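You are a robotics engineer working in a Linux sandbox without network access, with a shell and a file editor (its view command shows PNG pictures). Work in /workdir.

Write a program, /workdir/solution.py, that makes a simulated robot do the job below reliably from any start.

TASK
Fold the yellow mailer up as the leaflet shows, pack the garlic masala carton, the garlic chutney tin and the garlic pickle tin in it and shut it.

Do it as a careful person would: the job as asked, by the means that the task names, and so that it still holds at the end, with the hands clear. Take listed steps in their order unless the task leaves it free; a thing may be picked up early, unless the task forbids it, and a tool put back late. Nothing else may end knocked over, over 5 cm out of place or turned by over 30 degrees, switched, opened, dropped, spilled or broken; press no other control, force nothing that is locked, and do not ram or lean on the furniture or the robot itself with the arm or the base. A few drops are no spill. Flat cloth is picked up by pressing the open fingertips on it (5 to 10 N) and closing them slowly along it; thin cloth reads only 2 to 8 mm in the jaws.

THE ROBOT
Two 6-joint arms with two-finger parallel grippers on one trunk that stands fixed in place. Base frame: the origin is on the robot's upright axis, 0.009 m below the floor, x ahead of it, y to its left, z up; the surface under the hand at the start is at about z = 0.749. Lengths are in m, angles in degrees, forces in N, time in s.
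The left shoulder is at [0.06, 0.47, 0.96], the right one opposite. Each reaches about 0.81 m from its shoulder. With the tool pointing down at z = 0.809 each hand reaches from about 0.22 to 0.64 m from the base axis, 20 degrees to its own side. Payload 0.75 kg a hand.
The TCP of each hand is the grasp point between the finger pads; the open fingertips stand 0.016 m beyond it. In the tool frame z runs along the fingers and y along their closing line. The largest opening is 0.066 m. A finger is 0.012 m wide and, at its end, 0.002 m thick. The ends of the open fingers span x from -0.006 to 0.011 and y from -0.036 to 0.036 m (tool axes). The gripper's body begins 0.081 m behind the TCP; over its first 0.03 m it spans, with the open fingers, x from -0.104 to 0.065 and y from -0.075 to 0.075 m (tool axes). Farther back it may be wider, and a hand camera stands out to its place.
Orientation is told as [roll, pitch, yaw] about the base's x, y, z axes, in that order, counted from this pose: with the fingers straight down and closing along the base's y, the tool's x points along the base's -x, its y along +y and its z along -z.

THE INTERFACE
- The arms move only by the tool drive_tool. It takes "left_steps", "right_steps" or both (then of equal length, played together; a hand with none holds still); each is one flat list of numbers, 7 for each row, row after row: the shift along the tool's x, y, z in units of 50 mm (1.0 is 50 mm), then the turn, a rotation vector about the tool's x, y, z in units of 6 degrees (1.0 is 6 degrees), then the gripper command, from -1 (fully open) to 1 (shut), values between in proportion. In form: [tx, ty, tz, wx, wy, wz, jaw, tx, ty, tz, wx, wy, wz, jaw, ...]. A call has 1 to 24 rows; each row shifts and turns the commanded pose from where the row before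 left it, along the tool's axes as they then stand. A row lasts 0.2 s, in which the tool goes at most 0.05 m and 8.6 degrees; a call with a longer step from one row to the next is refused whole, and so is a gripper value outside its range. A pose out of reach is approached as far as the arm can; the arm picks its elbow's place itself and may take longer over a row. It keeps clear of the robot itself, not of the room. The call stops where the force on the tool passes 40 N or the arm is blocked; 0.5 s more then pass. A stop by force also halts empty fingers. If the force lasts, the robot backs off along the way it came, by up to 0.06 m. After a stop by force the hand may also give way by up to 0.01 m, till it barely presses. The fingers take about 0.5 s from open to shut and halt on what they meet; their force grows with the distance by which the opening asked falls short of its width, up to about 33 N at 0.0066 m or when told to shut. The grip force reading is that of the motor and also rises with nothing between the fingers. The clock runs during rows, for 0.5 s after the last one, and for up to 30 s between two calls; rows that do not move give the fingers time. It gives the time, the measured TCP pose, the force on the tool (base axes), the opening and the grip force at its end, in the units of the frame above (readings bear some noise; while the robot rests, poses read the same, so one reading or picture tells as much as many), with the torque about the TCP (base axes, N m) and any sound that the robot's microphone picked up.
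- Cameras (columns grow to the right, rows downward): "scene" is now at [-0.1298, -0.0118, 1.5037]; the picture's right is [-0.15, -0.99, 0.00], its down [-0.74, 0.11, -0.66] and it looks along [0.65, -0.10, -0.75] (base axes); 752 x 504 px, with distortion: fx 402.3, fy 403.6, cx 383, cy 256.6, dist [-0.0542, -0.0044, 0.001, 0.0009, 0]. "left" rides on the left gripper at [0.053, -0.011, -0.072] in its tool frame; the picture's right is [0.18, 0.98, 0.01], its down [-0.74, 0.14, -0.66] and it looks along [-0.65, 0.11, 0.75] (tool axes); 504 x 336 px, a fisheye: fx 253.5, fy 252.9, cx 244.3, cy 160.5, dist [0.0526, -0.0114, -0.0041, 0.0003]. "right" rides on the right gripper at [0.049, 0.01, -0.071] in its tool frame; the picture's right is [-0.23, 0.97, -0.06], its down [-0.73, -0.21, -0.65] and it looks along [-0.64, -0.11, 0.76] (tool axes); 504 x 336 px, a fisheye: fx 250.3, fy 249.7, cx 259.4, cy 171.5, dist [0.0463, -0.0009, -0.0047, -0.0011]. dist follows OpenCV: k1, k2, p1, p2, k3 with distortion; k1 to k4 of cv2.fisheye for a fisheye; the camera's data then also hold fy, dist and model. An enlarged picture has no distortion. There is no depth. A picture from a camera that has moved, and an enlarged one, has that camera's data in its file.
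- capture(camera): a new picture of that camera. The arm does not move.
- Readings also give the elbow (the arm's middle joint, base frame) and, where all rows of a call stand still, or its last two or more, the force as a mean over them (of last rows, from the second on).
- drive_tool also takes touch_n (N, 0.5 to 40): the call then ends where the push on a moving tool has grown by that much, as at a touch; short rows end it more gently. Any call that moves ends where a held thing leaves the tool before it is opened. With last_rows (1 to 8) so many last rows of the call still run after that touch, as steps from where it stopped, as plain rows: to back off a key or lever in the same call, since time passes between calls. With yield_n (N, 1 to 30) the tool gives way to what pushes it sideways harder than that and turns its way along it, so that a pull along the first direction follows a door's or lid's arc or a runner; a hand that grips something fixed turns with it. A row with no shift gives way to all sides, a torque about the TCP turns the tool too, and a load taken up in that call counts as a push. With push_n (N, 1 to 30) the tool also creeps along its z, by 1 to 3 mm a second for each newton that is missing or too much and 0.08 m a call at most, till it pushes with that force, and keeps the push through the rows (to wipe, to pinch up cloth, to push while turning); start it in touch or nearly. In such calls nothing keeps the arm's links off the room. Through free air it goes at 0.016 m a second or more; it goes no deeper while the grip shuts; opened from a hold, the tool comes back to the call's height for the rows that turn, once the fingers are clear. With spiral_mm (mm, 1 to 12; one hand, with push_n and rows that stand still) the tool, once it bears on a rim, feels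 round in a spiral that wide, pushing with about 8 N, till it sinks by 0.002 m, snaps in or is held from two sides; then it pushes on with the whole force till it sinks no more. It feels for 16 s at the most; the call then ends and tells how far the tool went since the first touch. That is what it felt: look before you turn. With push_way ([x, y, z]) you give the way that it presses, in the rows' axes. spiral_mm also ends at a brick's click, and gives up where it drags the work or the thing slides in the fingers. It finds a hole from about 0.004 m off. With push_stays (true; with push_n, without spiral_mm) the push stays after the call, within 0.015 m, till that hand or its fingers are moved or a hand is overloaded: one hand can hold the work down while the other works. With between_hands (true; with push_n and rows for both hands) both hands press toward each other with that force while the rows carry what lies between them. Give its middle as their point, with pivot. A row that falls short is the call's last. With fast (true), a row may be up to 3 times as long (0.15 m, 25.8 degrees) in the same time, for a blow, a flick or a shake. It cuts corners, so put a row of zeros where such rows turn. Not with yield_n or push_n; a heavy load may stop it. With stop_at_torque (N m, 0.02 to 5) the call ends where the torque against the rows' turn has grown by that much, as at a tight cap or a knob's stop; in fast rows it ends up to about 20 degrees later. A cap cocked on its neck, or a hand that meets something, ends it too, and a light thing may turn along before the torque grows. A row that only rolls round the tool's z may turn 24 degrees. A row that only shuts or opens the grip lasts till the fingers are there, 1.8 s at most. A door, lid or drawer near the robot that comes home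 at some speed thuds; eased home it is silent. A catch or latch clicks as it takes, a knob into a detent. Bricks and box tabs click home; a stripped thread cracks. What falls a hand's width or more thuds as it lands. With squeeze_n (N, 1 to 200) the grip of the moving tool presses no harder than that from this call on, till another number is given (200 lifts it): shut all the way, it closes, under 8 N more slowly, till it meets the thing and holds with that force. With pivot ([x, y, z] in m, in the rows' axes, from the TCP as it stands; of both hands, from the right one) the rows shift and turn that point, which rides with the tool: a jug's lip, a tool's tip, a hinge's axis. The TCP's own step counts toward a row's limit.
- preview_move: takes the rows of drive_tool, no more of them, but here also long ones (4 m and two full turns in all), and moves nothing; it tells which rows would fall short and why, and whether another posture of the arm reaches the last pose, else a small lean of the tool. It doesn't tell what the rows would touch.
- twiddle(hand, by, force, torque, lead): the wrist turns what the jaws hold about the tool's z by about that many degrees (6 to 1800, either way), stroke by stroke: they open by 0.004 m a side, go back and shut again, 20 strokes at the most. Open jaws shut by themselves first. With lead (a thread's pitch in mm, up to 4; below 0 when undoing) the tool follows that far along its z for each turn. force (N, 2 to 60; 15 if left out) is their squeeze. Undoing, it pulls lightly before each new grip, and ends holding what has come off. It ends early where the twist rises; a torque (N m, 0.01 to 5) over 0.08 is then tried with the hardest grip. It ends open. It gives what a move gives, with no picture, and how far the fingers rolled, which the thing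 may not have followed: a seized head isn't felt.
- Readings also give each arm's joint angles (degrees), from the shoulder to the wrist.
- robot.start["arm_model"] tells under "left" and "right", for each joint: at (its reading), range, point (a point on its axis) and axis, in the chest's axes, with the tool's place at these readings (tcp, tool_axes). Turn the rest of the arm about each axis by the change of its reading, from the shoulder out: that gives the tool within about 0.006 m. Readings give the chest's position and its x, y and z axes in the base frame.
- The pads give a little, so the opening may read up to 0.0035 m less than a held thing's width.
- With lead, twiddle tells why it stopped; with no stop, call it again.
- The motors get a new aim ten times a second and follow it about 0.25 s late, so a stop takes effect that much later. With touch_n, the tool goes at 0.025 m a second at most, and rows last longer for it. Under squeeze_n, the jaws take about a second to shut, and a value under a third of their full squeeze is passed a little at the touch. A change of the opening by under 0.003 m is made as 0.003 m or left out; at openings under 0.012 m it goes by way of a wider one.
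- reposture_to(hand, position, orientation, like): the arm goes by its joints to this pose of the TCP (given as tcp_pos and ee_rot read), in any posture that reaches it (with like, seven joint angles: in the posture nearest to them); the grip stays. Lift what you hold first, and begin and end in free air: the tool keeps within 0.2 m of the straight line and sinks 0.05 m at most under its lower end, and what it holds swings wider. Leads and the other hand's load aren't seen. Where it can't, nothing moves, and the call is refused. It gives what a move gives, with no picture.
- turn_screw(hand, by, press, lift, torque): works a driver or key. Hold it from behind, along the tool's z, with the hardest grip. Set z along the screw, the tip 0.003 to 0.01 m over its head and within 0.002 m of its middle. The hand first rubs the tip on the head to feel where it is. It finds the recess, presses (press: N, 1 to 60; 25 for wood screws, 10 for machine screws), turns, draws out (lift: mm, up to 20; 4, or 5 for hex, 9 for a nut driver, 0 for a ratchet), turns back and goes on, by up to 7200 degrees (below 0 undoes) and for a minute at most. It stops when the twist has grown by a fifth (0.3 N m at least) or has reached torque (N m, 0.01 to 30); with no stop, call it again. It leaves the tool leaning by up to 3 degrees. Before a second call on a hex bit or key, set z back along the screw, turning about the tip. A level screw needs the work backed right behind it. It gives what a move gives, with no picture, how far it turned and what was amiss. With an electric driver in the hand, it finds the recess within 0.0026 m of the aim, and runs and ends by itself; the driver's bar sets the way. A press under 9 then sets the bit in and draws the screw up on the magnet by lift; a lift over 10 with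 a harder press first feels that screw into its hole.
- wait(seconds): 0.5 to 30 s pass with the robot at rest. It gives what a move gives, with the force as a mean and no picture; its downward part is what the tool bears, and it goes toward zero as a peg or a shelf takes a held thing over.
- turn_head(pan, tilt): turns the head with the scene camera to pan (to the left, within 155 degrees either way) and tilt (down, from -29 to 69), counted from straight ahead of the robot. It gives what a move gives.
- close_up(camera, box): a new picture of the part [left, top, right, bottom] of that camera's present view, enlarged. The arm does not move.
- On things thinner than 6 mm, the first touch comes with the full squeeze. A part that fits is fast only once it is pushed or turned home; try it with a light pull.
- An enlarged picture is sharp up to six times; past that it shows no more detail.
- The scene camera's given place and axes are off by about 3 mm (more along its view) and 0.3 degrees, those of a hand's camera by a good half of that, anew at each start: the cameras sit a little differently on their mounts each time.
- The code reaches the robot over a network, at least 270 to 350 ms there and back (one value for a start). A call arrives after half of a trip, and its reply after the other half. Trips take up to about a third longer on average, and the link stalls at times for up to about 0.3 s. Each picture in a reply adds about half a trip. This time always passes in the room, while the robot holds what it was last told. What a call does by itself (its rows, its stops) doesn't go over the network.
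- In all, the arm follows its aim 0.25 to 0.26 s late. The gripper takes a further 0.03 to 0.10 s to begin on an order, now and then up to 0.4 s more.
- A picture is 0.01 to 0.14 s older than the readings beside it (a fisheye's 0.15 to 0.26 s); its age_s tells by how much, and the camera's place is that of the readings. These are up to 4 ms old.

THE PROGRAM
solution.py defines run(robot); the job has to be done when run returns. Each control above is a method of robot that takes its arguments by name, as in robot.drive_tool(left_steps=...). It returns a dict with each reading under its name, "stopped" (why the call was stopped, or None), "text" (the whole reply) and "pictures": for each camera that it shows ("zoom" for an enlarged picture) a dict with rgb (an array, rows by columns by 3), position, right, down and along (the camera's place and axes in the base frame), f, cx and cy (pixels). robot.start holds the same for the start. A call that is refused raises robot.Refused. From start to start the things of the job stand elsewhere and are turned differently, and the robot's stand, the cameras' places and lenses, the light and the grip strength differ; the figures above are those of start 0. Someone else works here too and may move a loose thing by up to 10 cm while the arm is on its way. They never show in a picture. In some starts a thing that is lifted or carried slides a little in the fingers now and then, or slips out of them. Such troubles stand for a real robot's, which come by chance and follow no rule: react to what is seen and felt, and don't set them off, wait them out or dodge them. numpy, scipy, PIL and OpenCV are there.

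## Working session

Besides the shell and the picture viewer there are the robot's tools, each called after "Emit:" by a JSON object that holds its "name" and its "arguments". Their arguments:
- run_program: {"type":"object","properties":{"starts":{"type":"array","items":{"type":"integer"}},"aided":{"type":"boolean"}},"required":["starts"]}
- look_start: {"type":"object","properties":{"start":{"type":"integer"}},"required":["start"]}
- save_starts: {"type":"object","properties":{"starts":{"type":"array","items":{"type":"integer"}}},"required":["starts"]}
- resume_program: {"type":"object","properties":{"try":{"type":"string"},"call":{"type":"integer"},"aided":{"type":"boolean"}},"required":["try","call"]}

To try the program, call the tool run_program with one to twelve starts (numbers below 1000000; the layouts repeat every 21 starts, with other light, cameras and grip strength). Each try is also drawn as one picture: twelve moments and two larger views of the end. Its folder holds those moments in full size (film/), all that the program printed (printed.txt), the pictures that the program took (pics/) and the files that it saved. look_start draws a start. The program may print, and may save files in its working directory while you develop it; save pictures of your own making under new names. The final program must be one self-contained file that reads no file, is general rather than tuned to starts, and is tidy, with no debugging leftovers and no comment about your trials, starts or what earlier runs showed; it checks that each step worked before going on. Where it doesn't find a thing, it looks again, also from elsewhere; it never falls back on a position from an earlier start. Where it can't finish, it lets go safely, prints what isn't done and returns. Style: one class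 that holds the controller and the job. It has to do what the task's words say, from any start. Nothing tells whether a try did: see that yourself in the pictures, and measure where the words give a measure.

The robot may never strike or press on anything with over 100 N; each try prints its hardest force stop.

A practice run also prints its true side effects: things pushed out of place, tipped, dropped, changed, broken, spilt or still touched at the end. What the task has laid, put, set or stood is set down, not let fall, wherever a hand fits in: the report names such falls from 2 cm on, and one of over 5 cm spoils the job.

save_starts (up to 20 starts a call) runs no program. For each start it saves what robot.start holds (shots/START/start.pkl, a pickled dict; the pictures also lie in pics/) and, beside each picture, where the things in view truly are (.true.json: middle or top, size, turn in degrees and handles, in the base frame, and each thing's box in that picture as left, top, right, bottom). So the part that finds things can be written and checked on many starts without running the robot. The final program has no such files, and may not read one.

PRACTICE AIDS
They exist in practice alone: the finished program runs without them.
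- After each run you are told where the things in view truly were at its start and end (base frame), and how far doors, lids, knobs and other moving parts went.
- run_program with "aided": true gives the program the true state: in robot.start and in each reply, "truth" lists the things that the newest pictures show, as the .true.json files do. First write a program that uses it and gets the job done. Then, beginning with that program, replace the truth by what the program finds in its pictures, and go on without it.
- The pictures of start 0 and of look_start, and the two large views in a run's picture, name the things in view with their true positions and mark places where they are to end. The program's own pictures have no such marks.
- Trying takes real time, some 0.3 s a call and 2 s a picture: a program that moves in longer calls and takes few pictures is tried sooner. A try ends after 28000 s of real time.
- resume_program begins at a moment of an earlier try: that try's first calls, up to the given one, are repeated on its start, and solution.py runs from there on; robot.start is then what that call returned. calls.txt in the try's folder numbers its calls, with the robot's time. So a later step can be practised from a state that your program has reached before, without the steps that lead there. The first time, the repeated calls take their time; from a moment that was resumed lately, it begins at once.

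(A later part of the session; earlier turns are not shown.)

```bash
cd /workdir && cat src/c_eyes.py
```

```text
    # ------------------------------------------------------------------ seeing the mailer

    def build_blank(self):
        """Sample the panels' edges on both faces and draw a map of the flat blank."""
        self.map = np.full((500, 500), 255, np.uint8)
        edges = []
        for k, (name, side) in enumerate(PARTS):
            half = np.array(PANELS[name][3], float)
            both = [half, half[::-1] * [1, -1]]
            loops = [both[side < 0] if PANELS[name][2] == 90 else np.vstack(both)]
            cv2.fillPoly(self.map, [np.int32(np.round(loops[0] + [150, 250]))], k)
            if name == "base":
                loops += [(np.array(SLOT) * [x, y])[::x * y] for x in (1, -1) for y in (1, -1)]
            for loop in loops:
                for a, b in zip(loop, np.roll(loop, -1, 0)):
                    count, (x, y) = int(norm(b - a) // 4), unit(b - a)
                    edges += [[*a + (b - a) * (i + 0.5) / count, face, y, -x, 0, k]
                              for i in range(count) for face in (1.5, -1.5)]
        edges = np.array(edges)
        self.points, self.outward, self.owner = edges[:, :3], edges[:, 3:6], edges[:, 6].astype(int)
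        self.cut = self.panel_at(self.points + 2 * self.outward) == 255

    def panel_at(self, points):
        cell = np.clip(np.round(points[..., :2] + [150, 250]), 0, 499).astype(int)
        return self.map[cell[..., 1], cell[..., 0]]

    def angles(self, h):
        return {name: self.folds[part(name, SIDE[h])] for name in PANELS}

    def expect(self, h, **angles):
        for name, angle in angles.items():
            self.folds[part(name, SIDE[h])] = angle

    def shape(self, place, folds):
        """The panels' frames and the edge samples in the base frame."""
        frames = [place]
        for (name, side), angle in zip(PARTS[1:], folds[1:]):
            frames.append(frames[part(PANELS[name][0], side)] @ crease(name, side, angle))
        frames = np.array(frames)
        own = frames[self.owner]
        return frames, np.einsum("nij,nj->ni", own[:, :3, :3], self.points) + own[:, :3, 3]

    def picture(self, camera, box=None):
        """A picture with its camera's true pose, its yellowness and what hides things in it."""
        if box is None:
            reply = self.robot.capture(camera=camera)
        else:
            reply = self.robot.close_up(camera=camera, box=box)
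        view = dict(reply["pictures"][camera if box is None else "zoom"])
        view["pose"] = pose(np.array(view["position"]) * 1e3,
                            np.c_[view["right"], view["down"], view["along"]])
        if camera in SIDE:
            view["mount"] = inv(self.reading(camera)) @ view["pose"]
            view["pose"] = self.camera(camera, self.joints(camera), view["mount"])
        smooth = cv2.GaussianBlur(np.float32(view["rgb"]), (0, 0), 0.9)
        yellow = np.maximum(smooth[..., 1] - smooth[..., 2], 0)
        view["yellow"] = yellow / max(np.percentile(yellow, 98), 30)
        view["arms"] = [self.balls(h, self.joints(h), self.width(h)) for h in SIDE]
        return view

    def camera(self, h, q, mount):
        return self.tool(h, q) @ nudge(self.errors[h][2]) @ mount

    def outline(self, view, place, folds):
        """The edge samples at which the yellow should end, their pixels and their normals."""
        frames, points = self.shape(place, folds)
        eye, axes = view["pose"][:3, 3], frames[self.owner, :3, :3]
        rays, ranges = unit(points - eye), norm(points - eye, axis=1)
        outward = np.einsum("nij,nj->ni", axes, self.outward)
        face = axes[:, :, 2] * self.points[:, 2:]
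        pixels = project(view, points)
        seen = ((pixels > 6) & (pixels < np.array(view["yellow"].shape[::-1]) - 7)).all(1)
        if eye[0] < DECK[0]:
            seen &= eye[0] + rays[:, 0] * (DECK[1] - eye[2]) / rays[:, 2] > DECK[0] + 8
        for centres, radii in view["arms"]:
            along, away = rays @ (centres - eye).T, norm(centres - eye, axis=1)
            seen &= ~((away ** 2 - along ** 2 < (radii + 3) ** 2) & (along > radii + 10)
                      & (along < ranges[:, None] + radii)).any(1)
        on_card, probes = np.zeros(len(points), bool), [points, points - face + 3 * outward]
        for k, back in enumerate(inv(frames)):
            start, ends = apply(back, eye), apply(back, probes)
            share = start[2] / (start[2] - ends[..., 2] + 1e-9)
            hit = self.panel_at(start + (ends - start) * share[..., None]) == k
            seen &= ~(hit[0] & (self.owner != k) & ((1 - share[0]) * ranges > 2))
            on_card |= hit[1]
        flank = (outward * rays).sum(1)
        flutes = self.cut & (flank < -0.35)
        seen &= np.where((face * rays).sum(1) < 0, flutes | ~on_card, flutes & on_card)
        dark = project(view, points + np.where(flank[:, None] < -0.35, -face, outward)) - pixels
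        normals = unit(project(view, points + np.cross(outward, face)) - pixels)[:, ::-1] * [1, -1]
        normals *= np.sign((normals * dark).sum(1))[:, None]
        return seen, pixels[seen], normals[seen]

    def search(self, view, place, pivot, spread):
        """The mailer's best pose within a wide spread, by a shrinking random search."""
        seen = self.outline({**view, "arms": []}, place, self.folds)[0]
        frames, points = self.shape(place, self.folds)
        outward = np.einsum("nij,nj->ni", frames[self.owner, :3, :3], self.outward)[seen][::2]
        points, shade = points[seen][::2] - pivot, np.log(view["yellow"] + 0.25)
        random = np.random.default_rng(0)
        tries = random.uniform(-1, 1, (6000, 6)) * spread
        for probe, scatter in ((14, 0.12), (10, 0.08), (7, 0.05), (5, 0.025), (3, 0)):
            turns, shifts = from_turn(tries[:, 3:]).transpose(0, 2, 1), pivot + tries[:, None, :3]
            light, dark = (sample(shade, project(view, (points + d * outward) @ turns + shifts))
                           for d in (-probe, probe))
            best = tries[np.argsort(-np.nansum(np.clip(light - dark, -0.45, 0.45), 1))[:20]]
            tries = np.repeat(best, 50, 0) + random.normal(size=(1000, 6)) * spread * scatter
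        return nudge(best[0], pivot) @ place

    def align(self, view, place, folds, pivot, spread):
        """Pull the model's edges onto the picture's.

        Gives the pose, the folds, the share of edges that were met and the fit's covariance.
        """
        loose = np.flatnonzero(spread)
        prior, change = np.diag(np.r_[spread[loose], 0.5] ** -2.0), np.zeros(len(spread))

        def state(x):
            return nudge(x, pivot) @ place, folds + x[6:]

        for reach in (14, 9, 6, 4, 3, 2.5):
            seen, pixels, normals = self.outline(view, *state(change))
            offsets, contrast = find_edges(view["yellow"], pixels, normals, reach)
            moved = [project(view, self.shape(*state(change + d))[1][seen])
                     for d in np.eye(len(change))[loose] * 0.1]
            slopes = np.c_[((moved - pixels) * normals).sum(2).T / 0.1, np.ones(len(pixels))]
            step = np.zeros(len(prior))
            for _ in range(6):
                miss = offsets - slopes @ step
                weight = np.clip(contrast / 0.08 - 0.5, 0, 1) / (1 + (4 * miss / reach) ** 2) / 2
                cover = inv(slopes.T * weight @ slopes + prior)
                step = cover @ (slopes.T @ (weight * offsets) - prior @ np.r_[change[loose], 0])
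            change[loose] += step[:-1]
        met = ((abs(miss) < 1.5) & (contrast > 0.06)).sum() / max(len(miss), 60)
        return *state(change), met, cover

    def scan(self, view, k, angles):
        """Set one fold to the angle at which the picture shows the most of the model's edges."""
        scores = []
        for self.folds[k] in angles:
            _, pixels, normals = self.outline(view, self.mailer, self.folds)
            offsets, contrast = find_edges(view["yellow"], pixels, normals, 5)
            found = np.clip(contrast / 0.08 - 0.5, 0, 1) * (1 - (offsets / 6) ** 2)
            scores.append((found - 0.45).sum())
        self.folds[k] = angles[np.argmax(scores)]

    def zoom(self, border):
        """A close-up of the mailer and of a border round it, in pixels."""
        pixels = project(self.scene, self.shape(self.mailer, self.folds)[1])
        corners = [pixels.min(0) - border, pixels.max(0) + border]
        corners = np.clip(corners, 0, self.scene["yellow"].shape[::-1])
        return self.picture("scene", [int(x) for x in corners.ravel()])

    def look(self, h=LEFT, height=0, **unsure):
        """Measure the mailer's pose and folds; true if it lies about where it was thought to.

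        Folds named with a range of angles are searched over that range.
        """
        before = self.mailer
        spread = np.r_[8, 8, height, 0, 0, 3, 0, np.where(abs(self.folds[1:]) > 4, 4, 1.5)]
        for attempt in range(3):
            if attempt:
                self.mailer = self.search(self.zoom(90), before, before[:3, 3],
                                          np.array([80, 80, 0, 0, 0, 20]) * (attempt + 0.5))
            view, pivot = self.zoom(22), self.mailer[:3, 3]
            if unsure:
                self.mailer = self.align(view, self.mailer, self.folds, pivot, spread)[0]
            for name, (low, high) in unsure.items():
                self.scan(view, part(name, SIDE[h]), np.arange(low, high + 1, 4.0))
                spread[6 + part(name, SIDE[h])] = 8
            place, folds, met, _ = self.align(view, self.mailer, self.folds, pivot, spread)
            if met > 0.6:
                self.mailer, self.folds = place, folds
                return steps_between(before, place, 12, 5) < 1
        self.mailer = before
        raise RuntimeError("the mailer is not in the shape that it should have")

    def find_blank(self):
        """Find the flat blank, and the table's height from its size in the picture."""
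        for pan in (0, 30, -30):
            self.reply = self.robot.turn_head(pan=pan, tilt=52)
            self.scene = self.picture("scene")
            guess = pose(rot("z", pan) @ [340, 0, 745], rot("z", pan))
            self.mailer = self.search(self.scene, guess, guess[:3, 3], [140, 200, 0, 0, 0, 55])
            try:
                self.look(height=30)
                return self.look(height=5)
            except RuntimeError:
                continue
        raise RuntimeError("the mailer is not to be seen")

    # ------------------------------------------------------------------ calibrating the arms

    def sighting(self, h, spread):
        """A hand camera's pose over the blank as its picture shows it, or None."""
        view, q = self.picture(h), self.joints(h)
        pivot = self.tool(h, q)[:3, 3]
        place = self.search(view, self.mailer, pivot, np.repeat(spread, 3))
        loose = np.r_[np.repeat([20, 8], 3), np.zeros(len(PARTS))]
        place, _, met, cover = self.align(view, place, self.folds, pivot, loose)
        if met < 0.6:
            return None
        noise = cover[:6, :6] + np.diag(np.repeat([0.4, 0.1], 3) ** 2)
        return {"joints": q, "mount": view["mount"], "view": view,
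                "tool": self.mailer @ inv(place) @ view["pose"] @ inv(view["mount"]),
                "weight": inv(np.linalg.cholesky(noise))}

    @staticmethod
    def camera_shift(views):
        """How far a hand camera sits off its given place, from the open fingers' outlines."""
        red = np.mean([view["rgb"][..., 0] for view in views], 0) / 120
        view, shift = {**views[0], "pose": views[0]["mount"]}, np.zeros(3)
        edges = np.array([np.linspace(*(edge * [1, side, 1])[::side], 10)
                          for side in (1, -1) for edge in FINGER_EDGES])

        def misses(x, ends, normals, clear):
            off = project(view, edges - x).reshape(-1, 2) - ends
            return np.r_[(off * normals).sum(1)[clear], 0.2 * x]

        for reach in (12, 6, 3, 2):
            pixels = project(view, edges - shift)
            normals = (unit(np.gradient(pixels, axis=1))[..., ::-1] * [1, -1]).reshape(-1, 2)
            offsets, contrast = find_edges(red, pixels.reshape(-1, 2), normals, reach)
            ends = pixels.reshape(-1, 2) + normals * offsets[:, None]
            shift = least_squares(misses, shift, loss="cauchy", f_scale=reach / 5,
                                  args=(ends, normals, contrast > 0.06)).x
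        return shift

    def fit_errors(self, h, sightings):
        """Find the errors of an arm's joints, stand and camera that explain its sightings."""
        likely = np.zeros((3, 6))
        likely[2, :3] = self.camera_shift([seen["view"] for seen in sightings])
        spread = np.array([[2, 1.5, 1.5, 3, 3, 3], [4, 4, 4, 0.4, 0.4, 0.4],
                           [0.3, 0.3, 0.4, 0.2, 0.2, 0.2]])

        def misses(x):
            self.errors[h] = x.reshape(3, 6)
            off = [seen["weight"] @ difference(self.camera(h, seen["joints"], np.eye(4)),
                                               seen["tool"]) for seen in sightings]
            return np.r_[np.ravel(off), ((self.errors[h] - likely) / spread).ravel()]

        fit = least_squares(misses, self.errors[h].ravel(), loss="soft_l1", f_scale=2, ftol=1e-4)
        self.errors[h] = fit.x.reshape(3, 6)

    def calibrate(self, h):
        """Look at the flat blank with a hand's camera from many sides and fit the arm's errors."""
        stations = [((70, 110, 120), 12, 110, -20), ((100, 150, 70), 5, 90, 10),
                    ((30, 120, 70), 40, 100, 0), ((110, 170, 60), 25, 30, -40),
                    ((20, 190, 50), 8, 90, -90), ((20, 20, 45), 20, 90, -80),
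                    ((150, 110, 55), 35, 130, -110), ((130, 90, 50), 18, 150, -190)]
        sightings = []
        for (x, y, z), tilt, toward, spin in stations * 2:
            x, y, z = self.mailer[:3, 3] * [0.7, 0.8 * SIDE[h], 1] + [x + 100, y, z]
            tips = self.at(h, hand((x, y, z + 40 * (not sightings)), tilt, toward, spin),
                           mailer=np.eye(4))[0]
            if self.margin(h, tips) < 3:
                continue
            self.swing({h: [self.solve(h, tips)]}, OPEN)
            self.move({h: self.by(h, (0, 0, -4))}, free=True)
            if len(sightings) % 4 == 0 and not self.look():
                sightings = []
            seen = self.sighting(h, (8, 3) if sightings else (20, 8))
            if seen:
                sightings.append(seen)
                self.fit_errors(h, sightings)
            if len(sightings) == len(stations):
                break
        self.move({h: self.by(h, (0, 0, 60))})
        self.home(h)
        if len(sightings) < 5:
            raise RuntimeError(f"the {h} hand's camera does not make out the blank")
```

```bash
cd /workdir && cat src/d_goods.py
```

```text
    # ------------------------------------------------------------------ the table and the goods

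    def from_above(self, view, image, centre, half, height):
        """An image of the view, laid on a level plane, and the places of its cells."""
        axes = [np.arange(c - r, c + r, max(half) / 200) for c, r in zip(centre, half)]
        places = np.stack(np.meshgrid(*axes, self.mailer[2, 3] + height), -1)[:, :, 0]
        return sample(np.float32(image), project(view, places)), places

    @staticmethod
    def patches(mask, places):
        """Convex outlines and areas of the patches of a mask from above."""
        cell, mask = places[0, 1, 0] - places[0, 0, 0], np.uint8(mask)
        for kind, size in ((cv2.MORPH_CLOSE, 3), (cv2.MORPH_OPEN, 4)):
            mask = cv2.morphologyEx(mask, kind, np.ones((int(size / cell) * 2 + 1,) * 2))
        contours = cv2.findContours(mask, cv2.RETR_EXTERNAL, cv2.CHAIN_APPROX_SIMPLE)[0]
        return [(places[tuple(cv2.convexHull(contour)[:, 0].T[::-1])],
                 cv2.contourArea(contour) * cell ** 2) for contour in contours]

    def find_table(self):
        """The table runs along its wood's grain and comes at least as near as the blank."""
        red, _ = self.from_above(self.scene, self.scene["rgb"][..., 0], (480, 0), (220, 480), 0)
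        dy, dx = np.gradient(cv2.GaussianBlur(np.log(np.nan_to_num(red) + 10), (0, 0), 1.5))
        grain = cv2.blur(np.dstack([dx * dx - dy * dy, 2 * dx * dy]), (21, 21))
        votes, bins = np.histogram(bearing(grain[..., 0], grain[..., 1]) / 2, 50, (-50, 50))
        square = pose(self.mailer[:3, 3], rot("z", bins[votes.argmax()] + 1))
        blank = apply(inv(square) @ self.mailer, self.points)
        self.table = square @ pose((blank[:, 0].min(), 0, 0))

    def find_leaflet(self):
        """The leaflet's foot is the long near edge of the white patch behind the blank."""
        centre = self.mailer[:3, 3]
        white, places = self.from_above(self.scene, self.scene["rgb"].min(2),
                                        centre[:2] + [400, 0], (250, 480), 0)
        behind = abs(norm(places - centre, axis=2) - 445) < 115
        mask = white > np.nanpercentile(white[behind], [15, 97]).mean()
        feet = [(norm(b - a), (a + b) / 2, bearing(*(rot("z", 90) @ (b - a))[:2]))
                for hull, area in self.patches(mask, places) if area > 15000
                for a, b in zip(hull, np.roll(hull, -1, 0))]
        feet = [foot for foot in feet if abs(foot[2]) < 50 and norm(foot[1] - centre) < 560]
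        if feet:
            _, middle, direction = max(feet, key=lambda foot: foot[0])
            self.leaflet = pose(middle, rot("z", direction))

    def work_place(self, h, x, y, yaw, flat=False):
        """A pose for the mailer near the wished one, on the table and short of the leaflet."""
        place = pose((x, y * SIDE[h], self.mailer[2, 3]), rot("z", yaw * SIDE[h]))
        bearers = [(x, y * side, 0) for x, y in ((-70, 100), (-10, 240)) for side in (1, -1)]
        shift = max(0, -apply(inv(self.table) @ place, bearers)[:, 0].min())
        if flat and self.leaflet is not None:
            shift = min(shift, -apply(inv(self.leaflet) @ place, self.points)[:, 0].max() - 12)
        return pose(self.table[:3, 0] * shift) @ place

    def spot(self, name, view, centre, half):
        """Note a good's place, direction and size, if the picture shows it in that area."""
        channel, height = GOODS[name][:2]
        rgb = cv2.GaussianBlur(np.float32(view["rgb"]), (0, 0), 0.8) + 8
        tint = np.log(rgb[..., channel] / np.delete(rgb, channel, 2).max(2))
        tint, places = self.from_above(view, tint, centre, half, height - 1.5)
        if channel == 0:  # wood is reddish itself
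            tint -= np.median(tint[tint > 0.1]) + 0.25
        eye, found = view["pose"][:3, 3], []
        for level in (0, 0.12, 0.25):
            for hull, area in self.patches(tint > level, places):
                foot = eye + (hull - eye) * (1 + height / (eye[2] - hull[0, 2]))
                size, both = cv2.intersectConvexConvex(*np.float32([hull[:, :2], foot[:, :2]]))
                if size > 400 and area < 8000:
                    middle, sides, yaw = cv2.minAreaRect(both)
                    colour = np.nanpercentile(tint[norm(places[..., :2] - middle, axis=2) < 35], 92)
                    if min(sides) > 14 and max(sides) < 100 and colour > max(0.22, level + 0.12):
                        found.append((colour ** 2 * size, middle,
                                      yaw + 90 * (sides[0] < sides[1]), sorted(sides)))
        if found:
            _, middle, yaw, sides = max(found)
            self.goods[name] = pose((*middle, self.mailer[2, 3] - 1.5), rot("z", yaw)), sides
        return bool(found)

    def find_goods(self, *names):
        """Look for goods with the head's camera, then with the hands' along the deck."""
        view = self.picture("scene")
        missing = [name for name in names if not self.spot(name, view, (480, 0), (300, 600))]
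        for y in (400, 200):
            for h in SIDE:
                if missing:
                    above = hand((320, y, self.mailer[2, 3] + 270), spin=-170, lean=25)
                    self.go(h, self.at(h, above, OPEN, mailer=np.eye(4)))
                    view = self.picture(h)
                    missing = [name for name in missing
                               if not self.spot(name, view, (300, y * SIDE[h]), (200, 220))]
                    self.home(h)
        if missing:
            raise RuntimeError(f"the {missing[0]} is not to be seen")

    def grasp(self, place, sides, leans):
        """The most comfortable grasp of a good: its margin, the hand and the fingertips' pose."""
        options = []
        h = LEFT if place[1, 3] > 0 else RIGHT
        for lean in leans:
            for yaw in range(0, 360, 180 if sides[1] > 1.25 * sides[0] else 20):
                tips = place @ pose(axes=rot("z", yaw)) @ hand((0, 0, 9), spin=180, lean=lean)
                margin = self.margin(h, tips)
                ease = min(margin, 12) - abs(lean) / 10 - abs(self.solve(h, tips, 1)[5] + 70) / 60
                options.append((ease, margin, h, tips))
        return max(options, key=lambda option: option[0])[1:]

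    def take(self, name, leans):
        """Pick a good up across its width, aiming by the hand's camera; gives the hand."""
        for _ in range(8):
            place, sides = self.goods[name]
            margin, h, tips = self.grasp(place, sides, leans)
            if margin < 1:
                self.rake(h, name)
                continue
            self.go(h, (pose((0, 0, 50)) @ tips @ pose((10, 0, -60)), OPEN))
            for _ in range(4):
                self.move({h: (tips @ pose((10, 0, -60)), OPEN, np.zeros(3))}, free=True)
                last = self.goods[name][0]
                if not self.spot(name, self.picture(h), last[:2, 3], (140, 140)):
                    break
                now, sides = self.goods[name]
                twist = ((heading(now) - heading(last) + 90) % 180 - 90) * (sides[1] > 1.25 * sides[0])
                tips = nudge(np.r_[(now - last)[:3, 3], 0, 0, twist], last[:3, 3]) @ tips
                if self.margin(h, tips) < -2:
                    break
                if norm((now - last)[:3, 3]) < 8 and abs(twist) < 12:
                    self.move({h: (tips @ pose((0, 0, -26)), OPEN, np.zeros(3))}, free=True)
                    self.move({h: (tips, OPEN, np.zeros(3))}, step=9)
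                    self.move({h: self.by(h, gap=0)}, still=3, squeeze_n=12)
                    if self.width(h) > 12:
                        return h
                    self.move({h: self.by(h, gap=OPEN)}, still=2)
            self.move({h: self.by(h, (0, 0, 60))})
            self.home(h)
            self.find_goods(name)
        raise RuntimeError(f"the {name} cannot be picked up")

    def rake(self, h, name):
        """Draw a good that is too far off to be grasped toward the arm's shoulder."""
        place = self.goods[name][0][:3, 3]
        outward = pose(place, rot("z", bearing(*(place - SHOULDER[h])[:2])))
        way = [(outward @ hand((x, 0, z), lean=50), 36, np.zeros(3))
               for x, z in ((20, 100), (62, 45), (62, 9), (-20, 9), (-10, 9), (-10, 100))]
        if self.margin(h, way[2][0], 36) < -2:
            raise RuntimeError(f"the {name} is out of reach")
        self.go(h, way[0])
        self.move({h: way[1:]}, step=12)
        self.home(h)
        self.find_goods(name)

    def put_down(self, h):
        """Open the fingers a little and draw them off the good."""
        self.move({h: self.by(h, gap=min(OPEN, self.width(h) + 7))}, still=3)
        self.move({h: self.by(h, (0, 0, 30))}, step=8, squeeze_n=200)

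    def clear_table(self, places):
        """Set the goods aside that lie where the mailer or the hands are going to be."""
        def clear(point, room):
            local = np.array([apply(inv(place), point) for place, _ in places])
            lengths = np.array([length for _, length in places])
            x, y = local[:, 0] - room, abs(local[:, 1]) - room
            return not ((x < 190) & (y < 320) | (x < lengths) & (y < 145)).any()

        def handy(place, name):
            return self.grasp(place, self.goods[name][1], GOODS[name][3:])[0] > 5

        grid = np.array([(x, y, self.mailer[2, 3] - 1.5)
                         for x in range(280, 660, 20) for y in range(-520, 521, 20)])
        x, y, _ = apply(inv(self.table), grid).T
        grid = np.array([point for point in grid[(x > 45) & (abs(y) < 490)] if clear(point, 50)])
        for name in [*GOODS] * 3:
            place = self.goods[name][0]
            if clear(place[:3, 3], 35) and handy(place, name):
                continue
            h = self.take(name, (0, -15, -30, -45, 20))
            place, grip = self.goods[name][0], self.tips(h)
            others = [good[0][:3, 3] for other, good in self.goods.items() if other != name]
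            for point in grid[np.argsort(norm(grid - place[:3, 3], axis=1))]:
                swing = np.subtract(*[bearing(*(p - SHOULDER[h])[:2]) for p in (point, place[:3, 3])])
                motion = nudge(np.r_[point - place[:3, 3], 0, 0, swing], place[:3, 3])
                if (norm(others - point, axis=1).min() > 105 and handy(motion @ place, name)
                        and self.margin(h, motion @ grip) > 5):
                    break
            else:
                raise RuntimeError(f"there is no room to set the {name} aside")
            self.move({h: [(pose((0, 0, 36)) @ tips, 0, np.zeros(3)) for tips in (grip, motion @ grip)]},
                      step=18, free=True)
            if self.width(h) > 12:
                self.move({h: self.by(h, (0, 0, -37))}, step=8)
                self.put_down(h)
            self.move({h: self.by(h, (0, 0, 60))})
            self.home(h)
            self.find_goods(name)

    def pack(self, name):
        """Set a good down at its place in the tray, where the wings and the flap will miss it."""
        _, _, (x, y), lean = GOODS[name]
        for _ in range(4):
            self.find_goods(name)
            if (abs(apply(inv(self.mailer), self.goods[name][0][:3, 3]))[:2] < [55, 80]).all():
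                return
            h = self.take(name, [lean])
            half = self.width(h) / 2 + 1

            def at(x, y, z):
                return self.mailer @ hand((x, y, z + 10.5), spin=180, lean=lean), 0, np.zeros(3)

            self.move({h: self.by(h, (0, 0, 90))})
            self.swing({h: [self.solve(h, at(-25, 200 * SIDE[h], 88)[0])]})
            self.look()
            across = np.sign(y) * (58 - half)
            land, stay = {1: (52 - half, 60 - half), 0: (4, 4), -1: (half - 58, half - 51)}[
                round(x / 30)]
            if self.width(h) > 12:
                self.move({h: [at(-20, across, 85), at(np.clip(land, -20, 12), across, 70),
                               at(land, across, 33)]}, step=18, free=True)
            if self.width(h) > 12:
                self.move({h: [at(land, across, -1), at(stay, across, -1)]}, step=5)
                self.put_down(h)
            self.move({h: [self.by(h, (-12, 0, 65)), self.by(h, (-20, 170, 80))]})
            self.home(h)
            self.look()
        raise RuntimeError(f"the {name} is not in the mailer")
```

```bash
cd /workdir && cat src/e_fold.py; cat tools/dry.py
```

```text
    # ------------------------------------------------------------------ moves on the card

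    def hold(self, h, x=0, y=153, z=0, tilt=27, gap=56, force=8):
        """Hold the mailer down with the tips of the open fingers."""
        def at(height, out=0, push=0):
            tips = hand((x - out / 10, y + out, z + height), tilt, spin=-90)
            return self.at(h, tips, gap, (0, 0, -push))

        for _ in range(5):
            self.go(h, at(125 - z, 200 - y))
            if self.look():
                self.move({h: [at(100 - z, 8), at(25)]}, free=True)
                self.move({h: at(11)}, free=True)
                self.move({h: [at(4), at(4, 0, force)]}, step=3)
                if self.look():
                    return
                self.leave(h)
        raise RuntimeError("the mailer does not stay under the hand")

    def leave(self, h):
        """Take a hand up off the mailer and out to its own side."""
        _, y, z = apply(inv(self.mailer), self.tips(h)[:3, 3])
        up, out = max(25, 90 - z), max(30, 215 - y * SIDE[h])
        self.move({h: self.by(h, (0, 0, 10))}, step=5)
        self.move({h: [self.by(h, (0, 0, up)), self.by(h, (-10, out, up + 40))]})

    def grab_wall(self, h):
        """Hold the finished tray by a side wall."""
        def at(shift, gap=34, push=0):
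            return self.at(h, hand(np.add((-40, 94.7, 42), shift), lean=30), gap, (0, 0, -push))

        for _ in range(5):
            self.go(h, at((-10, 70, 80)))
            if self.look():
                self.move({h: at((-10, 0, 40))}, free=True)
                self.move({h: at(0)})
                self.move({h: at(0, 0)}, still=3, squeeze_n=200)
                if 6 < self.width(h) < 13:
                    self.move({h: at(0, 0, 8)})
                    return self.look()
                self.free_wall(h)
        raise RuntimeError("the tray's wall cannot be grasped")

    def free_wall(self, h):
        self.move({h: self.by(h)})
        self.move({h: self.by(h, gap=30)}, still=2)
        self.move({h: [self.by(h, (-12, 0, 40)), self.by(h, (-10, 140, 80))]})

    def lift_edge(self, h, name, x, y, radius, top):
        """Bend a flat panel up by the friction of the shut fingers on its free edge."""
        def at(angle, out, up, push=0):
            point = (x, y + radius * cos(angle) + out, radius * sin(angle) + up)
            return self.at(h, hand(point, 7), 0, (0, -push, 0))

        for depth, push in ((3.5, 3), (4.5, 3), (3, 3.5), (5, 2.5), (2, 3), (6, 3.5)):
            start = max(0, self.angles(h)[name])
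            self.go(h, at(0, 25, 70))
            self.move({h: at(0, 10, 20)}, free=True, squeeze_n=200)
            self.move({h: at(0, 9, 5)}, free=True)
            self.move({h: at(0, 9, -depth)}, step=3)
            landed = apply(self.tool(h, self.joints(h)), TIP)[2] - self.mailer[2, 3]
            self.move({h: at(0, 2, landed - 1.5, push * (start < 4))}, step=2)
            self.move({h: at(0, 2 - 10 * (start >= 4), landed + 4, push * (start < 4))}, step=1)
            self.move({h: [at(angle, -8, 0) if start >= 4 else
                           at(angle, 2, landed, push * np.interp(angle, (20, 60), (1, 0.6)))
                           for angle in np.linspace(0, top, 6)[1:]]}, step=3)
            self.move({h: [at(top / 2, 4, 0), at(top / 2, 25, 5), at(top / 2, 45, 55)]}, step=12)
            self.look(h, **{name: (0, 60)})
            if self.angles(h)[name] > 17:
                return
        raise RuntimeError(f"the {h} {name} does not come up off the table")

    def pinch(self, h, name, point, toward, bend=1, spin=0, gap=40, back=50, **angles):
        """Take a panel by its faces, coming along its plane; angles bend it as the jaws shut."""
        grip, angles = hand((*point, 0), 90, toward, spin), {**self.angles(h), **angles}
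        now, held = frame(name, self.angles(h)) @ grip, frame(name, angles) @ grip

        def at(off, up=0, opening=gap):
            x, y, z = apply(now, (0, 0, -off))
            z = up + max(z, 4 + abs(held[2, 1]) * gap / 2)
            return self.at(h, pose((x, y, z), held[:3, :3]), opening)

        self.go(h, at(back + 15, 25), bend)
        self.move({h: at(back)}, free=True)
        self.move({h: [at(25), at(0)]}, step=14)
        self.move({h: at(0, 0, 8)}, still=1, squeeze_n=200)
        self.move({h: self.at(h, held)}, still=2)
        self.pinched[h] = name, grip
        if self.has_card(h):
            self.expect(h, **angles)
        return self.has_card(h)

    def has_card(self, h):
        return 0.8 < self.width(h) < 6

    def turn(self, h, mailer=None, hold=0, **goal):
        """Bend creases to these angles by the pinched panel, and slide the mailer to a pose."""
        if not self.has_card(h):
            return
        (name, grip), start = self.pinched[h], self.angles(h)
        mailer = self.mailer if mailer is None else mailer
        count = np.ceil(max([steps_between(self.mailer, mailer, 12, 4),
                             *(abs(goal[key] - start[key]) / 5 for key in goal)]))
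        way = []
        for share in np.arange(1, count + 1) / count:
            angles = {key: a + (goal.get(key, a) - a) * share for key, a in start.items()}
            way.append(self.at(h, frame(name, angles) @ grip,
                               mailer=blend(self.mailer, mailer, share)))
        self.move({h: way}, step=12, turn=8)
        self.mailer = mailer
        self.expect(h, **goal)
        if hold:
            self.wait(hold)

    def release(self, h, gap=30, back=60, away=(0, 40, 50)):
        self.move({h: self.by(h, gap=gap)}, still=1)
        self.move({h: self.by(h, (0, 0, 8), back)}, step=15)
        self.move({h: self.by(h, away)})

    def relocate(self, place, near=(25, 8)):
        """Slide the mailer to a pose, unless it is near it: by a side wall, or else by a wing."""
        for _ in range(3):
            if steps_between(self.mailer, place, *near) < 1:
                return
            h = RIGHT if heading(self.mailer) + heading(place) > self.mailer[1, 3] / 3 else LEFT
            if self.angles(h)["inner"] > 70:
                self.grab_wall(h)
                tips = inv(self.mailer) @ self.tips(h)
                self.move({h: [(blend(self.mailer, place, share) @ tips, 0, np.zeros(3))
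                               for share in (0, 0.5, 1)]}, step=10, turn=3)
                self.mailer = place
                self.free_wall(h)
            else:
                self.pinch(h, "wing", (205, 120), 30, gap=30)
                self.turn(h, place)
                self.release(h, away=(0, 90, 20))
            self.look()

    # ------------------------------------------------------------------ the steps of the job

    def survey(self):
        """Find the mailer, the table and the leaflet, and calibrate both arms on the blank."""
        self.home(LEFT, RIGHT)
        self.find_blank()
        self.find_table()
        self.find_leaflet()
        for h in SIDE:
            self.calibrate(h)

    def wall_hands(self):
        """The hands for the back and the front wall: each works where the table is deepest."""
        return (RIGHT, LEFT) if heading(self.table) > 0 else (LEFT, RIGHT)

    def make_room(self):
        first, second = self.wall_hands()
        self.find_goods(*GOODS)
        self.clear_table([(self.mailer, 300), (self.work_place(first, 340, 20, 5, True), 300),
                          (self.work_place(second, 395, 40, -16), 0),
                          (self.work_place(second, 345, 0, 0), 0)])

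    def raise_wall(self, wall):
        """Fold the back or the front wall up, with one of its ears as a handle."""
        ahead, ear = (1 if wall == "back" else -1), wall + "_ear"
        h, other = self.wall_hands()[::ahead]
        places = [self.work_place(h, 340, 20, 5, True),
                  self.work_place(self.wall_hands()[1], 395, 70, -24), self.work_place(h, 345, 0, 0)]
        start, end = places[:2] if wall == "back" else places[1:]
        for _ in range(4):
            if wall == "front":
                self.relocate(start)
                self.hold(other, -8, tilt=14)
            elif self.angles(h)[wall] < 10:
                near = apply(self.mailer, (90, 90 * SIDE[other], 0))[0] < 285
                self.hold(other, *((160, 70) if near else (90, 90)))
            else:
                self.hold(other)
            if self.angles(h)[wall] + self.angles(h)[ear] < 17:
                self.lift_edge(h, ear, 88 * ahead, 95, 56, 60)
            now = self.angles(h)
            raised = {wall: max(now[wall], 4.5 + 4.5 * ahead),
                      ear: max(now[ear], 49.5 - 4.5 * ahead - 0.6 * now[wall])}
            self.pinch(h, ear, (103 * ahead, 120), 96 - 36 * ahead, -ahead, **raised)
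            self.leave(other)
            self.home(other)
            if wall == "back":
                self.turn(h, start)
            self.turn(h, **{wall: 70, ear: 20})
            self.turn(h, **{wall: 110, ear: 0})
            self.turn(h, **{wall: 140, ear: -24})
            self.turn(h, end)
            self.turn(h, hold=15, **{wall: 148})
            self.turn(h, **{wall: 86, ear: 5})
            self.release(h)
            self.look(h, **{wall: (0, 100)})
            if self.angles(h)[wall] > 72:
                return
        raise RuntimeError(f"the {wall} wall does not stay up")

    def fold_ears(self, h):
        self.relocate(self.work_place(h, 345, 0, 0))
        self.hold(OTHER[h])
        for ear in ("back_ear", "front_ear"):
            for top in (136, 142, 148):
                wall = self.angles(h)["back"]
                if ear == "back_ear":
                    self.pinch(h, ear, (101, 128), 58, -1, back=55)
                    self.turn(h, back_ear=40)
                    self.turn(h, back_ear=70, back=min(wall, 75))
                else:
                    self.pinch(h, ear, (-101, 125), 180, back=40)
                self.turn(h, hold=15, **{ear: top})
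                self.turn(h, **{ear: 82})
                self.turn(h, back=wall)
                self.release(h, back=35, away=(-10, 50, 50))
                self.look(h, **{ear: (-8, 100)})
                if self.angles(h)[ear] > 68:
                    break
            else:
                raise RuntimeError(f"the {h} {ear} does not stay folded in")
        self.leave(OTHER[h])

    def crease_side(self, h):
        """Soften the creases at the foot and the top of an outer wall."""
        self.relocate(self.work_place(h, 345, 0, 0))
        self.hold(OTHER[h], -15, 44, tilt=12, gap=28, force=10)
        for _ in range(4):
            now = self.angles(h)
            if 2 * now["outer"] + now["top"] + now["inner"] < 17:
                self.lift_edge(h, "top", 0, 165, 63, 76)
            now = self.angles(h)
            self.pinch(h, "inner", (-5, 210), 104, back=45, top=max(now["top"], 42 - now["outer"]))
            self.turn(h, outer=45, top=30)
            self.turn(h, hold=10, outer=92, top=5)
            self.turn(h, outer=55, top=22)
            self.release(h, back=35, away=(0, 60, 20))
            self.look(h, outer=(0, 80), top=(0, 60))
            if self.angles(h)["outer"] > 35:
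                return
        raise RuntimeError(f"the {h} outer wall does not come up")

    def gather(self, h):
        """Draw the front and the back wall upright, by pressing on the ears of one side."""
        now = self.angles(h)

        def at(share, up, push=0):
            angles = {**now, **{wall: now[wall] + (91 - now[wall]) * share
                                for wall in ("back", "front")}}
            ends = []
            for ear, ahead in (("back_ear", 1), ("front_ear", -1)):
                rim = np.array([(ahead * np.interp(y, (95, 127, 151), (121.5, 119, 106)), y, 0)
                                for y in range(100, 150)])
                nearest = abs(apply(frame(ear, now), rim)[:, 0] - 33 * ahead).argmin()
                ends.append(apply(frame(ear, angles), rim[nearest]))
            y = unit(ends[0] - ends[1])
            x = unit(np.cross(y, [0, -sin(5), -cos(5)]))
            tips = pose(np.mean(ends, 0) + [0, 0, up], np.c_[x, y, np.cross(x, y)])
            return self.at(h, tips, norm(ends[0] - ends[1]) - 2, (0, 0, -push))

        self.move({h: at(0, 30)}, free=True)
        self.move({h: at(0, 10)}, free=True)
        self.move({h: [at(0, 1), at(0, -2, 8)]}, step=3)
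        for share in (0.5, 1):
            self.move({h: at(share, -3, 8)}, still=1)

    def rolling(self, h, outer, curl, push=0, shift=(0, 0, 0)):
        """The target at which the leading finger lies on a side wall that is rolled so far."""
        top, slope = min(90, 0.85 * curl), outer + curl
        panel = frame("inner", {"outer": outer, "top": top, "inner": curl - top})
        tilt = np.interp(slope, (90, 150, 185, 230), (30, 26, 24, 0))
        point = apply(panel, (-16, np.interp(slope, (150, 200), (210, 216)), -2))
        if slope < 73:
            point = apply(panel, (-16, 228, -1.5)) + [0, 1 - 18 * cos(73), -18 * sin(73)]
        gap = min(62, (102 - point[1]) / cos(tilt)) if slope > 175 else 62
        force = push * np.array([0, -sin(max(slope, 73)) * (slope < 180), cos(max(slope, 73))])
        return self.at(h, hand(point + shift, tilt, lean=15) @ pose((0, gap / 2, 0)), gap, force)

    def roll_side(self, h):
        """Roll a side wall up and in over the ears, till its tabs click into the base."""
        def at(z, gap=0, push=0, y=94.7):
            return self.at(h, hand((-16, y, z), lean=15), gap, (0, 0, -push))

        other, clicks = OTHER[h], self.clicks
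        self.move({other: [self.by(other, (0, 0, 12)), self.by(other, (0, 0, 90))]}, step=20)
        if self.angles(other)["inner"] > 70:
            self.hold(other, -15, 95, 62.5, tilt=14, gap=40, force=6)
        else:
            self.look()
            self.gather(other)
        now = self.angles(h)
        start = now["outer"], now["top"] + now["inner"], 0
        self.go(h, self.rolling(h, *start, (0, 40, 50)))
        self.move({h: self.rolling(h, *start, (0, 25, 0))}, free=True)
        stages = [start, (72, 48, 1), (84, 68, 1.5), (88, 88, 2), (89, 105, 3), (90, 125, 3),
                  (90, 145, 2), (90, 168, 0)]
        self.move({h: [self.rolling(h, *stage) for a, b in zip(stages, stages[1:])
                       for stage in np.linspace(a, b, 4)]}, step=6)
        self.expect(h, outer=90, top=85, inner=95, back=89, front=89, back_ear=90, front_ear=90)
        for _ in range(3):
            for _ in range(4):
                self.move({h: at(20)}, still=3, squeeze_n=200)
                flat = self.width(h) < 11
                self.move({h: at(12, 0, 10)}, step=2)
                if flat or self.clicks >= clicks + 2:
                    break
            self.move({h: at(18)}, step=3)
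            self.move({h: at(18, 26)}, still=2)
            self.move({h: at(80, 26)})
            self.move({h: at(80)}, still=1, free=True)
            self.move({h: [at(68), at(62.5, 0, 17)]}, step=3)
            self.move({h: at(80)}, step=6)
            if self.clicks >= clicks + 2:
                self.expect(h, top=90, inner=90)
                self.leave(h)
                self.leave(other)
                return self.look()
            self.move({h: [at(80, 50, y=80), at(40, 50, y=80), at(20, 26, y=89)]}, step=6)
        raise RuntimeError(f"the {h} inner wall's tabs do not click home")

    def fold_wing(self, h):
        self.relocate(self.work_place(RIGHT, 362, 0, -7 * (1 - SIDE[h])), (16, 5))
        self.grab_wall(OTHER[h])
        for top in (152, 156, 160):
            self.pinch(h, "wing", (213, 125), 0, gap=26, back=45)
            self.turn(h, hold=15, wing=top)
            self.turn(h, wing=90)
            self.release(h, gap=24, back=45, away=(0, 110, 20))
            self.look(h, flap=(-24, 12), wing=(0, 110))
            if self.angles(h)["wing"] > 80:
                break
        else:
            raise RuntimeError(f"the {h} wing does not stay folded in")
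        if h == LEFT:
            self.free_wall(RIGHT)

    def fold_flap(self):
        for _ in range(3):
            self.pinch(RIGHT, "flap", (287, 45), 48, spin=180, gap=30)
            self.turn(RIGHT, hold=10, flap=100)
            self.turn(RIGHT, flap=56)
            self.release(RIGHT, gap=24, away=(0, 50, 50))
            self.look(flap=(-20, 80))
            if self.angles(RIGHT)["flap"] > 40:
                return
        raise RuntimeError("the tuck flap does not stay bent")

    def cupping(self, lid, flap, radius, lean, slack=0, push=0, up=0):
        """The target at which one finger lies on the tuck flap and the other behind the lid."""
        angles = {"back": 90, "lid": lid, "flap": flap}
        point = apply(frame("flap", angles), (244.8 + radius, 0, -1.5))
        gap = min(OPEN, (radius * sin(flap) + 1.5 - 1.5 * cos(flap) + slack) / cos(lid - lean))
        tips = pose(point, rot("y", -lean)) @ hand((gap / 2, 0, up), 15, spin=-90)
        return self.at(RIGHT, tips, gap, (0, 0, -push))

    def pressing(self, lid, lean=0, gap=60, push=3):
        """The target at which the fingertips lie on the lid near its front edge."""
        point = apply(frame("lid", {"back": 90, "lid": lid}), (210, 0, -1.5))
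        tips = pose(point, rot("y", -lean)) @ hand((-gap / 2, 0, 0), 15, spin=-90)
        return self.at(RIGHT, tips, gap, (0, 0, -push))

    def shut_lid(self):
        """Squeeze the flap against the lid, lower both into the tray and press the lid home."""
        def cup(*stages):
            self.move({RIGHT: [self.cupping(*stage) for a, b in zip(stages, stages[1:])
                               for stage in np.linspace(a, b, 5)]}, step=4)

        lid, flap = self.angles(RIGHT)["lid"], self.angles(RIGHT)["flap"]
        self.go(RIGHT, self.at(RIGHT, hand((0, 200, 250), 15, spin=-90), 60))
        for up in (30, 8):
            self.move({RIGHT: self.cupping(lid, flap, 46, lid, 20, 0, up)}, free=True)
        cup((lid, flap, 46, lid, 14, 0), (0, 75, 46, 0, 10, 1), (0, 95, 46, 0, 5, 3),
            (0, 115, 44, 0, 3, 4), (0, 132, 42, 0, 0, 3), (0, 147, 42, 0, 0, 0))
        self.free_wall(LEFT)
        cup((0, 147, 42, 0, 0, 4), (15, 147, 42, 15, 0, 8), (30, 147, 42, 30, 0, 8),
            (45, 145, 42, 38, 0, 5), (60, 135, 37, 37, 0, 4), (72, 112, 33, 36, 0, 4))
        self.move({RIGHT: [self.pressing(74, 20, 48), self.pressing(77)]}, step=4, turn=4)
        for _ in range(3):
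            self.move({RIGHT: [self.pressing(84, push=4), self.pressing(90, push=6),
                               self.pressing(91, push=14)]}, step=3, still=5)
            self.leave(RIGHT)
            self.wait(5)
            self.expect(RIGHT, lid=90, flap=90)
            self.look(lid=(30, 94))
            if self.angles(RIGHT)["lid"] > 86:
                return
            self.move({RIGHT: self.pressing(self.angles(RIGHT)["lid"] - 25, push=0)}, free=True)
        raise RuntimeError("the lid does not stay shut")

    def steps(self):
        first, second = self.wall_hands()
        return [("setting the goods aside", self.make_room),
                *((f"raising the {wall} wall", self.raise_wall, wall) for wall in ("back", "front")),
                *((f"folding the {h} ears in", self.fold_ears, h) for h in (second, first)),
                *(step for h in (first, second)
                  for step in ((f"raising the {h} outer wall", self.crease_side, h),
                               (f"rolling the {h} inner wall in", self.roll_side, h))),
                *((f"packing the {name}", self.pack, name) for name in GOODS),
                *((f"folding the {h} wing", self.fold_wing, h) for h in SIDE),
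                ("folding the tuck flap", self.fold_flap),
                ("shutting the lid", self.shut_lid)]

    def let_go(self):
        """Open both hands a little and take them clear."""
        for h in SIDE:
            if norm(self.want[h][:3] - HOME) > 1:
                self.move({h: self.by(h, gap=min(OPEN, self.width(h) + 16))}, still=3)
                self.move({h: self.by(h, (0, 0, 10), 45)}, step=8)
                self.leave(h)
                self.home(h)

    def run(self):
        todo = [("the whole job",)]
        try:
            self.survey()
            todo = self.steps()
            while todo:
                _, step, *arguments = todo[0]
                step(*arguments)
                todo.pop(0)
        except (RuntimeError, self.robot.Refused) as trouble:
            print(f"Stopped: {trouble}. Not done: {', '.join(step[0] for step in todo)}.")
        try:
            self.let_go()
        except (RuntimeError, self.robot.Refused) as trouble:
            print(f"The hands are not clear: {trouble}.")


def run(robot):
    MailerJob(robot).run()
"""dry.py starts [step filter]: dry run of the job on saved layouts, with clearance checks."""
import sys,pickle,inspect,time
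exec(compile(''.join(open(f'/workdir/src/{n}.py').read() for n in('a_head','b_arm','c_eyes','d_goods','e_fold')),'job','exec'))
np.set_printoptions(precision=0,suppress=True,linewidth=200)
LAY=pickle.load(open('/workdir/tools/layouts.pkl','rb'))
def box(x,y,z,d=16): return np.array(np.meshgrid(*[np.linspace(a,b,int((b-a)/d)+2) for a,b in(x,y,z)])).reshape(3,-1).T
BODY=dict(rail=np.vstack([box((-22,26),(-45,45),(-105,-74)),box((-14,16),(-75,75),(-105,-74))]),cam=box((40,62),(-20,20),(-83,-61)),d405=box((-108,-60),(-23,23),(-130,-88)),motor=box((-32,32),(-32,32),(-225,-110),32))
def fingers(g): return np.array([[x,s*(g/2+y),16-d] for d in np.linspace(22,72,5) for x in(-3-d*.38,8+d*.24) for y in(d*.09,min(1.5+d*.46,28)) for s in(1,-1)])
POLY=[]
for n,sd in PARTS:
    p=np.array(PANELS[n][3],float)*[1,sd]
    if PANELS[n][2]!=90: p=np.vstack([p,p*[1,-1]])
    p=cv2.convexHull(np.float32(p))[:,0]; e=np.roll(p,-1,0)-p; m=unit(e[:,::-1]*[1,-1]); m*=np.sign(((p-p.mean(0))*m).sum(1))[:,None]; POLY.append((m,(p*m).sum(1)))
class Dry(MailerJob):
    t=0; W={}; mid=None; Refused=KeyError
    def __init__(s,i):
        s.start=pickle.load(open(f'/workdir/shots/{i}/start.pkl','rb')); s.live=False; super().__init__(s); s.live=True; s.L=LAY[i]; s.true=dict(s.L['goods']); s.held={}; s.W={}
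    def joints(s,h): return s.want[h] if s.live else super().joints(h)
    def width(s,h): return s.true[s.held[h][0]][1][0] if h in s.held else s.gap[h] or 8.5
    def has_card(s,h): return True
    def reposture_to(s,**k): s.t+=3; return s.reply
    def wait(s,t): s.t+=t
    def picture(s,*a): s.t+=1
    def send(s,rows,still,o):
        n=max(map(len,rows.values()))+still; s.t+=n*.2+np.ceil(n/24); s.clicks+=2; return True
    def find_blank(s): s.__dict__.update({k:v for k,v in s.L.items() if k!='goods'})
    def find_table(s): pass
    def find_leaflet(s):
        if s.leaflet is None or abs(heading(s.leaflet))>40: s.leaflet=pose(s.mailer[:3,3],s.table[:3,:3])@pose([370,0,0])
    def sighting(s,*a): s.t+=2; return 1
    def fit_errors(s,h,S): s.W['~'+h[0]]=len(S)
    def spot(s,n,*a): s.goods[n]=s.true[n]; s.cur=n; return True
    def look(s,h=LEFT,height=0,**u):
        s.t+=2
        if inspect.stack(0)[1].function=='lift_edge': s.expect(h,**{k:29 for k in u})
        return True
    def rake(s,h,n):
        p=s.true[n][0]; s.true[n]=(pose(-70*unit((p[:3,3]-SHOULDER[h])*[1,1,0]))@p,s.true[n][1]); s.W['RAKE '+n]=0; super().rake(h,n)
    def put_down(s,h):
        n,G=s.held.pop(h); p=s.tips(h)@G; p[2,3]=s.true[n][0][2,3]; s.true[n]=(p,s.true[n][1]); s.gap[h]=s.true[n][1][0]; super().put_down(h)
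        if s.folds[1]==0: s.W[f'{n[0]}->{p[:2,3]}']=0
    def turn(s,h,mailer=None,hold=0,**g):
        f=s.folds.copy()
        for k,v in g.items(): f[part(k,SIDE[h])]=v
        s.mid=(s.mailer if mailer is None else mailer,f); super().turn(h,mailer,hold,**g); s.mid=None
    def play(s,plan,**o):
        if o.get('squeeze_n')==12: h=list(plan[0])[0]; s.held[h]=s.cur,inv(s.tips(h))@s.true[s.cur][0]
        st=[f.function for f in inspect.stack(0) if f.filename=='job' and f.function not in('move','swing','run')]; tag='.'.join(st[::-1][:3])
        def w(k,v,lim):
            if v<lim: s.W[tag+' '+k]=min(s.W.get(tag+' '+k,1e9),round(float(v)))
        for i,row in enumerate(plan):
            f=(i+1)/len(plan); M,F=(blend(s.mailer,s.mid[0],f),s.folds+(s.mid[1]-s.folds)*f) if s.mid else (s.mailer,s.folds); P={}; B=inv(s.shape(M,F)[0]) if CARD else []
            for h in SIDE:
                q,g=row[h][:2] if h in row else (s.want[h],s.gap[h]); g=s.width(h) if h in s.held else g; T=s.tool(h,q); parts={k:apply(T,p) for k,p in {**BODY,'fing':fingers(g)}.items()}; P[h]=p=np.vstack(list(parts.values())); n=h[0]+' '
                if h in row:
                    w(n+'j2',70-q[1],3); w(n+'j3',q[2],20); w(n+'j5',min(126-q[4],q[4]+105),4); w(n+'roll',175-max(abs(q[3]),abs(q[5])),6)
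                    if abs(q[3])>1: w(n+'sing',abs(q[4]),12)
                    w(n+'deck',np.maximum(p[:,0]-178,p[:,2]-833).min(),8); c,r=s.balls(h,q,g); w(n+'armdeck',((c[-9:,::2]-DECK).max(1)-30).min(),8)
                    if s.leaflet is not None: x,y,z=apply(inv(s.leaflet),p).T; w(n+'leaflet',np.maximum(.25*z-x,abs(y)-230).min(),10)
                elif not s.mid: continue
                for k,p in parts.items():
                    if k!='fing': w(n+k+' table',p[:,2].min()-M[2,3]+1.5,6)
                    if 'take' not in tag and 'pack' not in tag and 'clear' not in tag:
                        for nm,(G,sz) in s.true.items(): w(n+k+' '+nm[:4],(abs(apply(inv(G),p))-[sz[1]/2,sz[0]/2,26]).max(1).min(),6)
                    if (k=='fing' and ('turn' in st or 'release' in st or 'pinch' in st)) or st[0] in('shut_lid','roll_side','relocate') and k=='fing' or 'shut_lid' in st and s.gap[LEFT]: continue
                    for (name,sd),b,(m,d) in zip(PARTS,B,POLY):
                        u=apply(b,p); w(f'{n}{k}-{"_lr"[sd]}{name}',np.maximum((u[:,:2]@m.T-d).max(1),abs(u[:,2])-1.5).min(),-1 if k=='fing' else 3)
            w('hands',norm(P[LEFT][::3,None]-P[RIGHT][::3],axis=2).min(),25)
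CARD='card' in sys.argv
for i in eval(sys.argv[1]):
    d=Dry(i); d.run(); G={}
    for k,v in d.W.items(): G.setdefault(k.split(' ')[0],[]).append(' '.join(k.split(' ')[1:])+f' {v}')
    print(i,f'{d.t:.0f}s',d.wall_hands()[0][0],d.work_place(LEFT,345,0,0)[:2,3],' | '.join(k+' '+','.join(v) for k,v in G.items()),flush=True)
```

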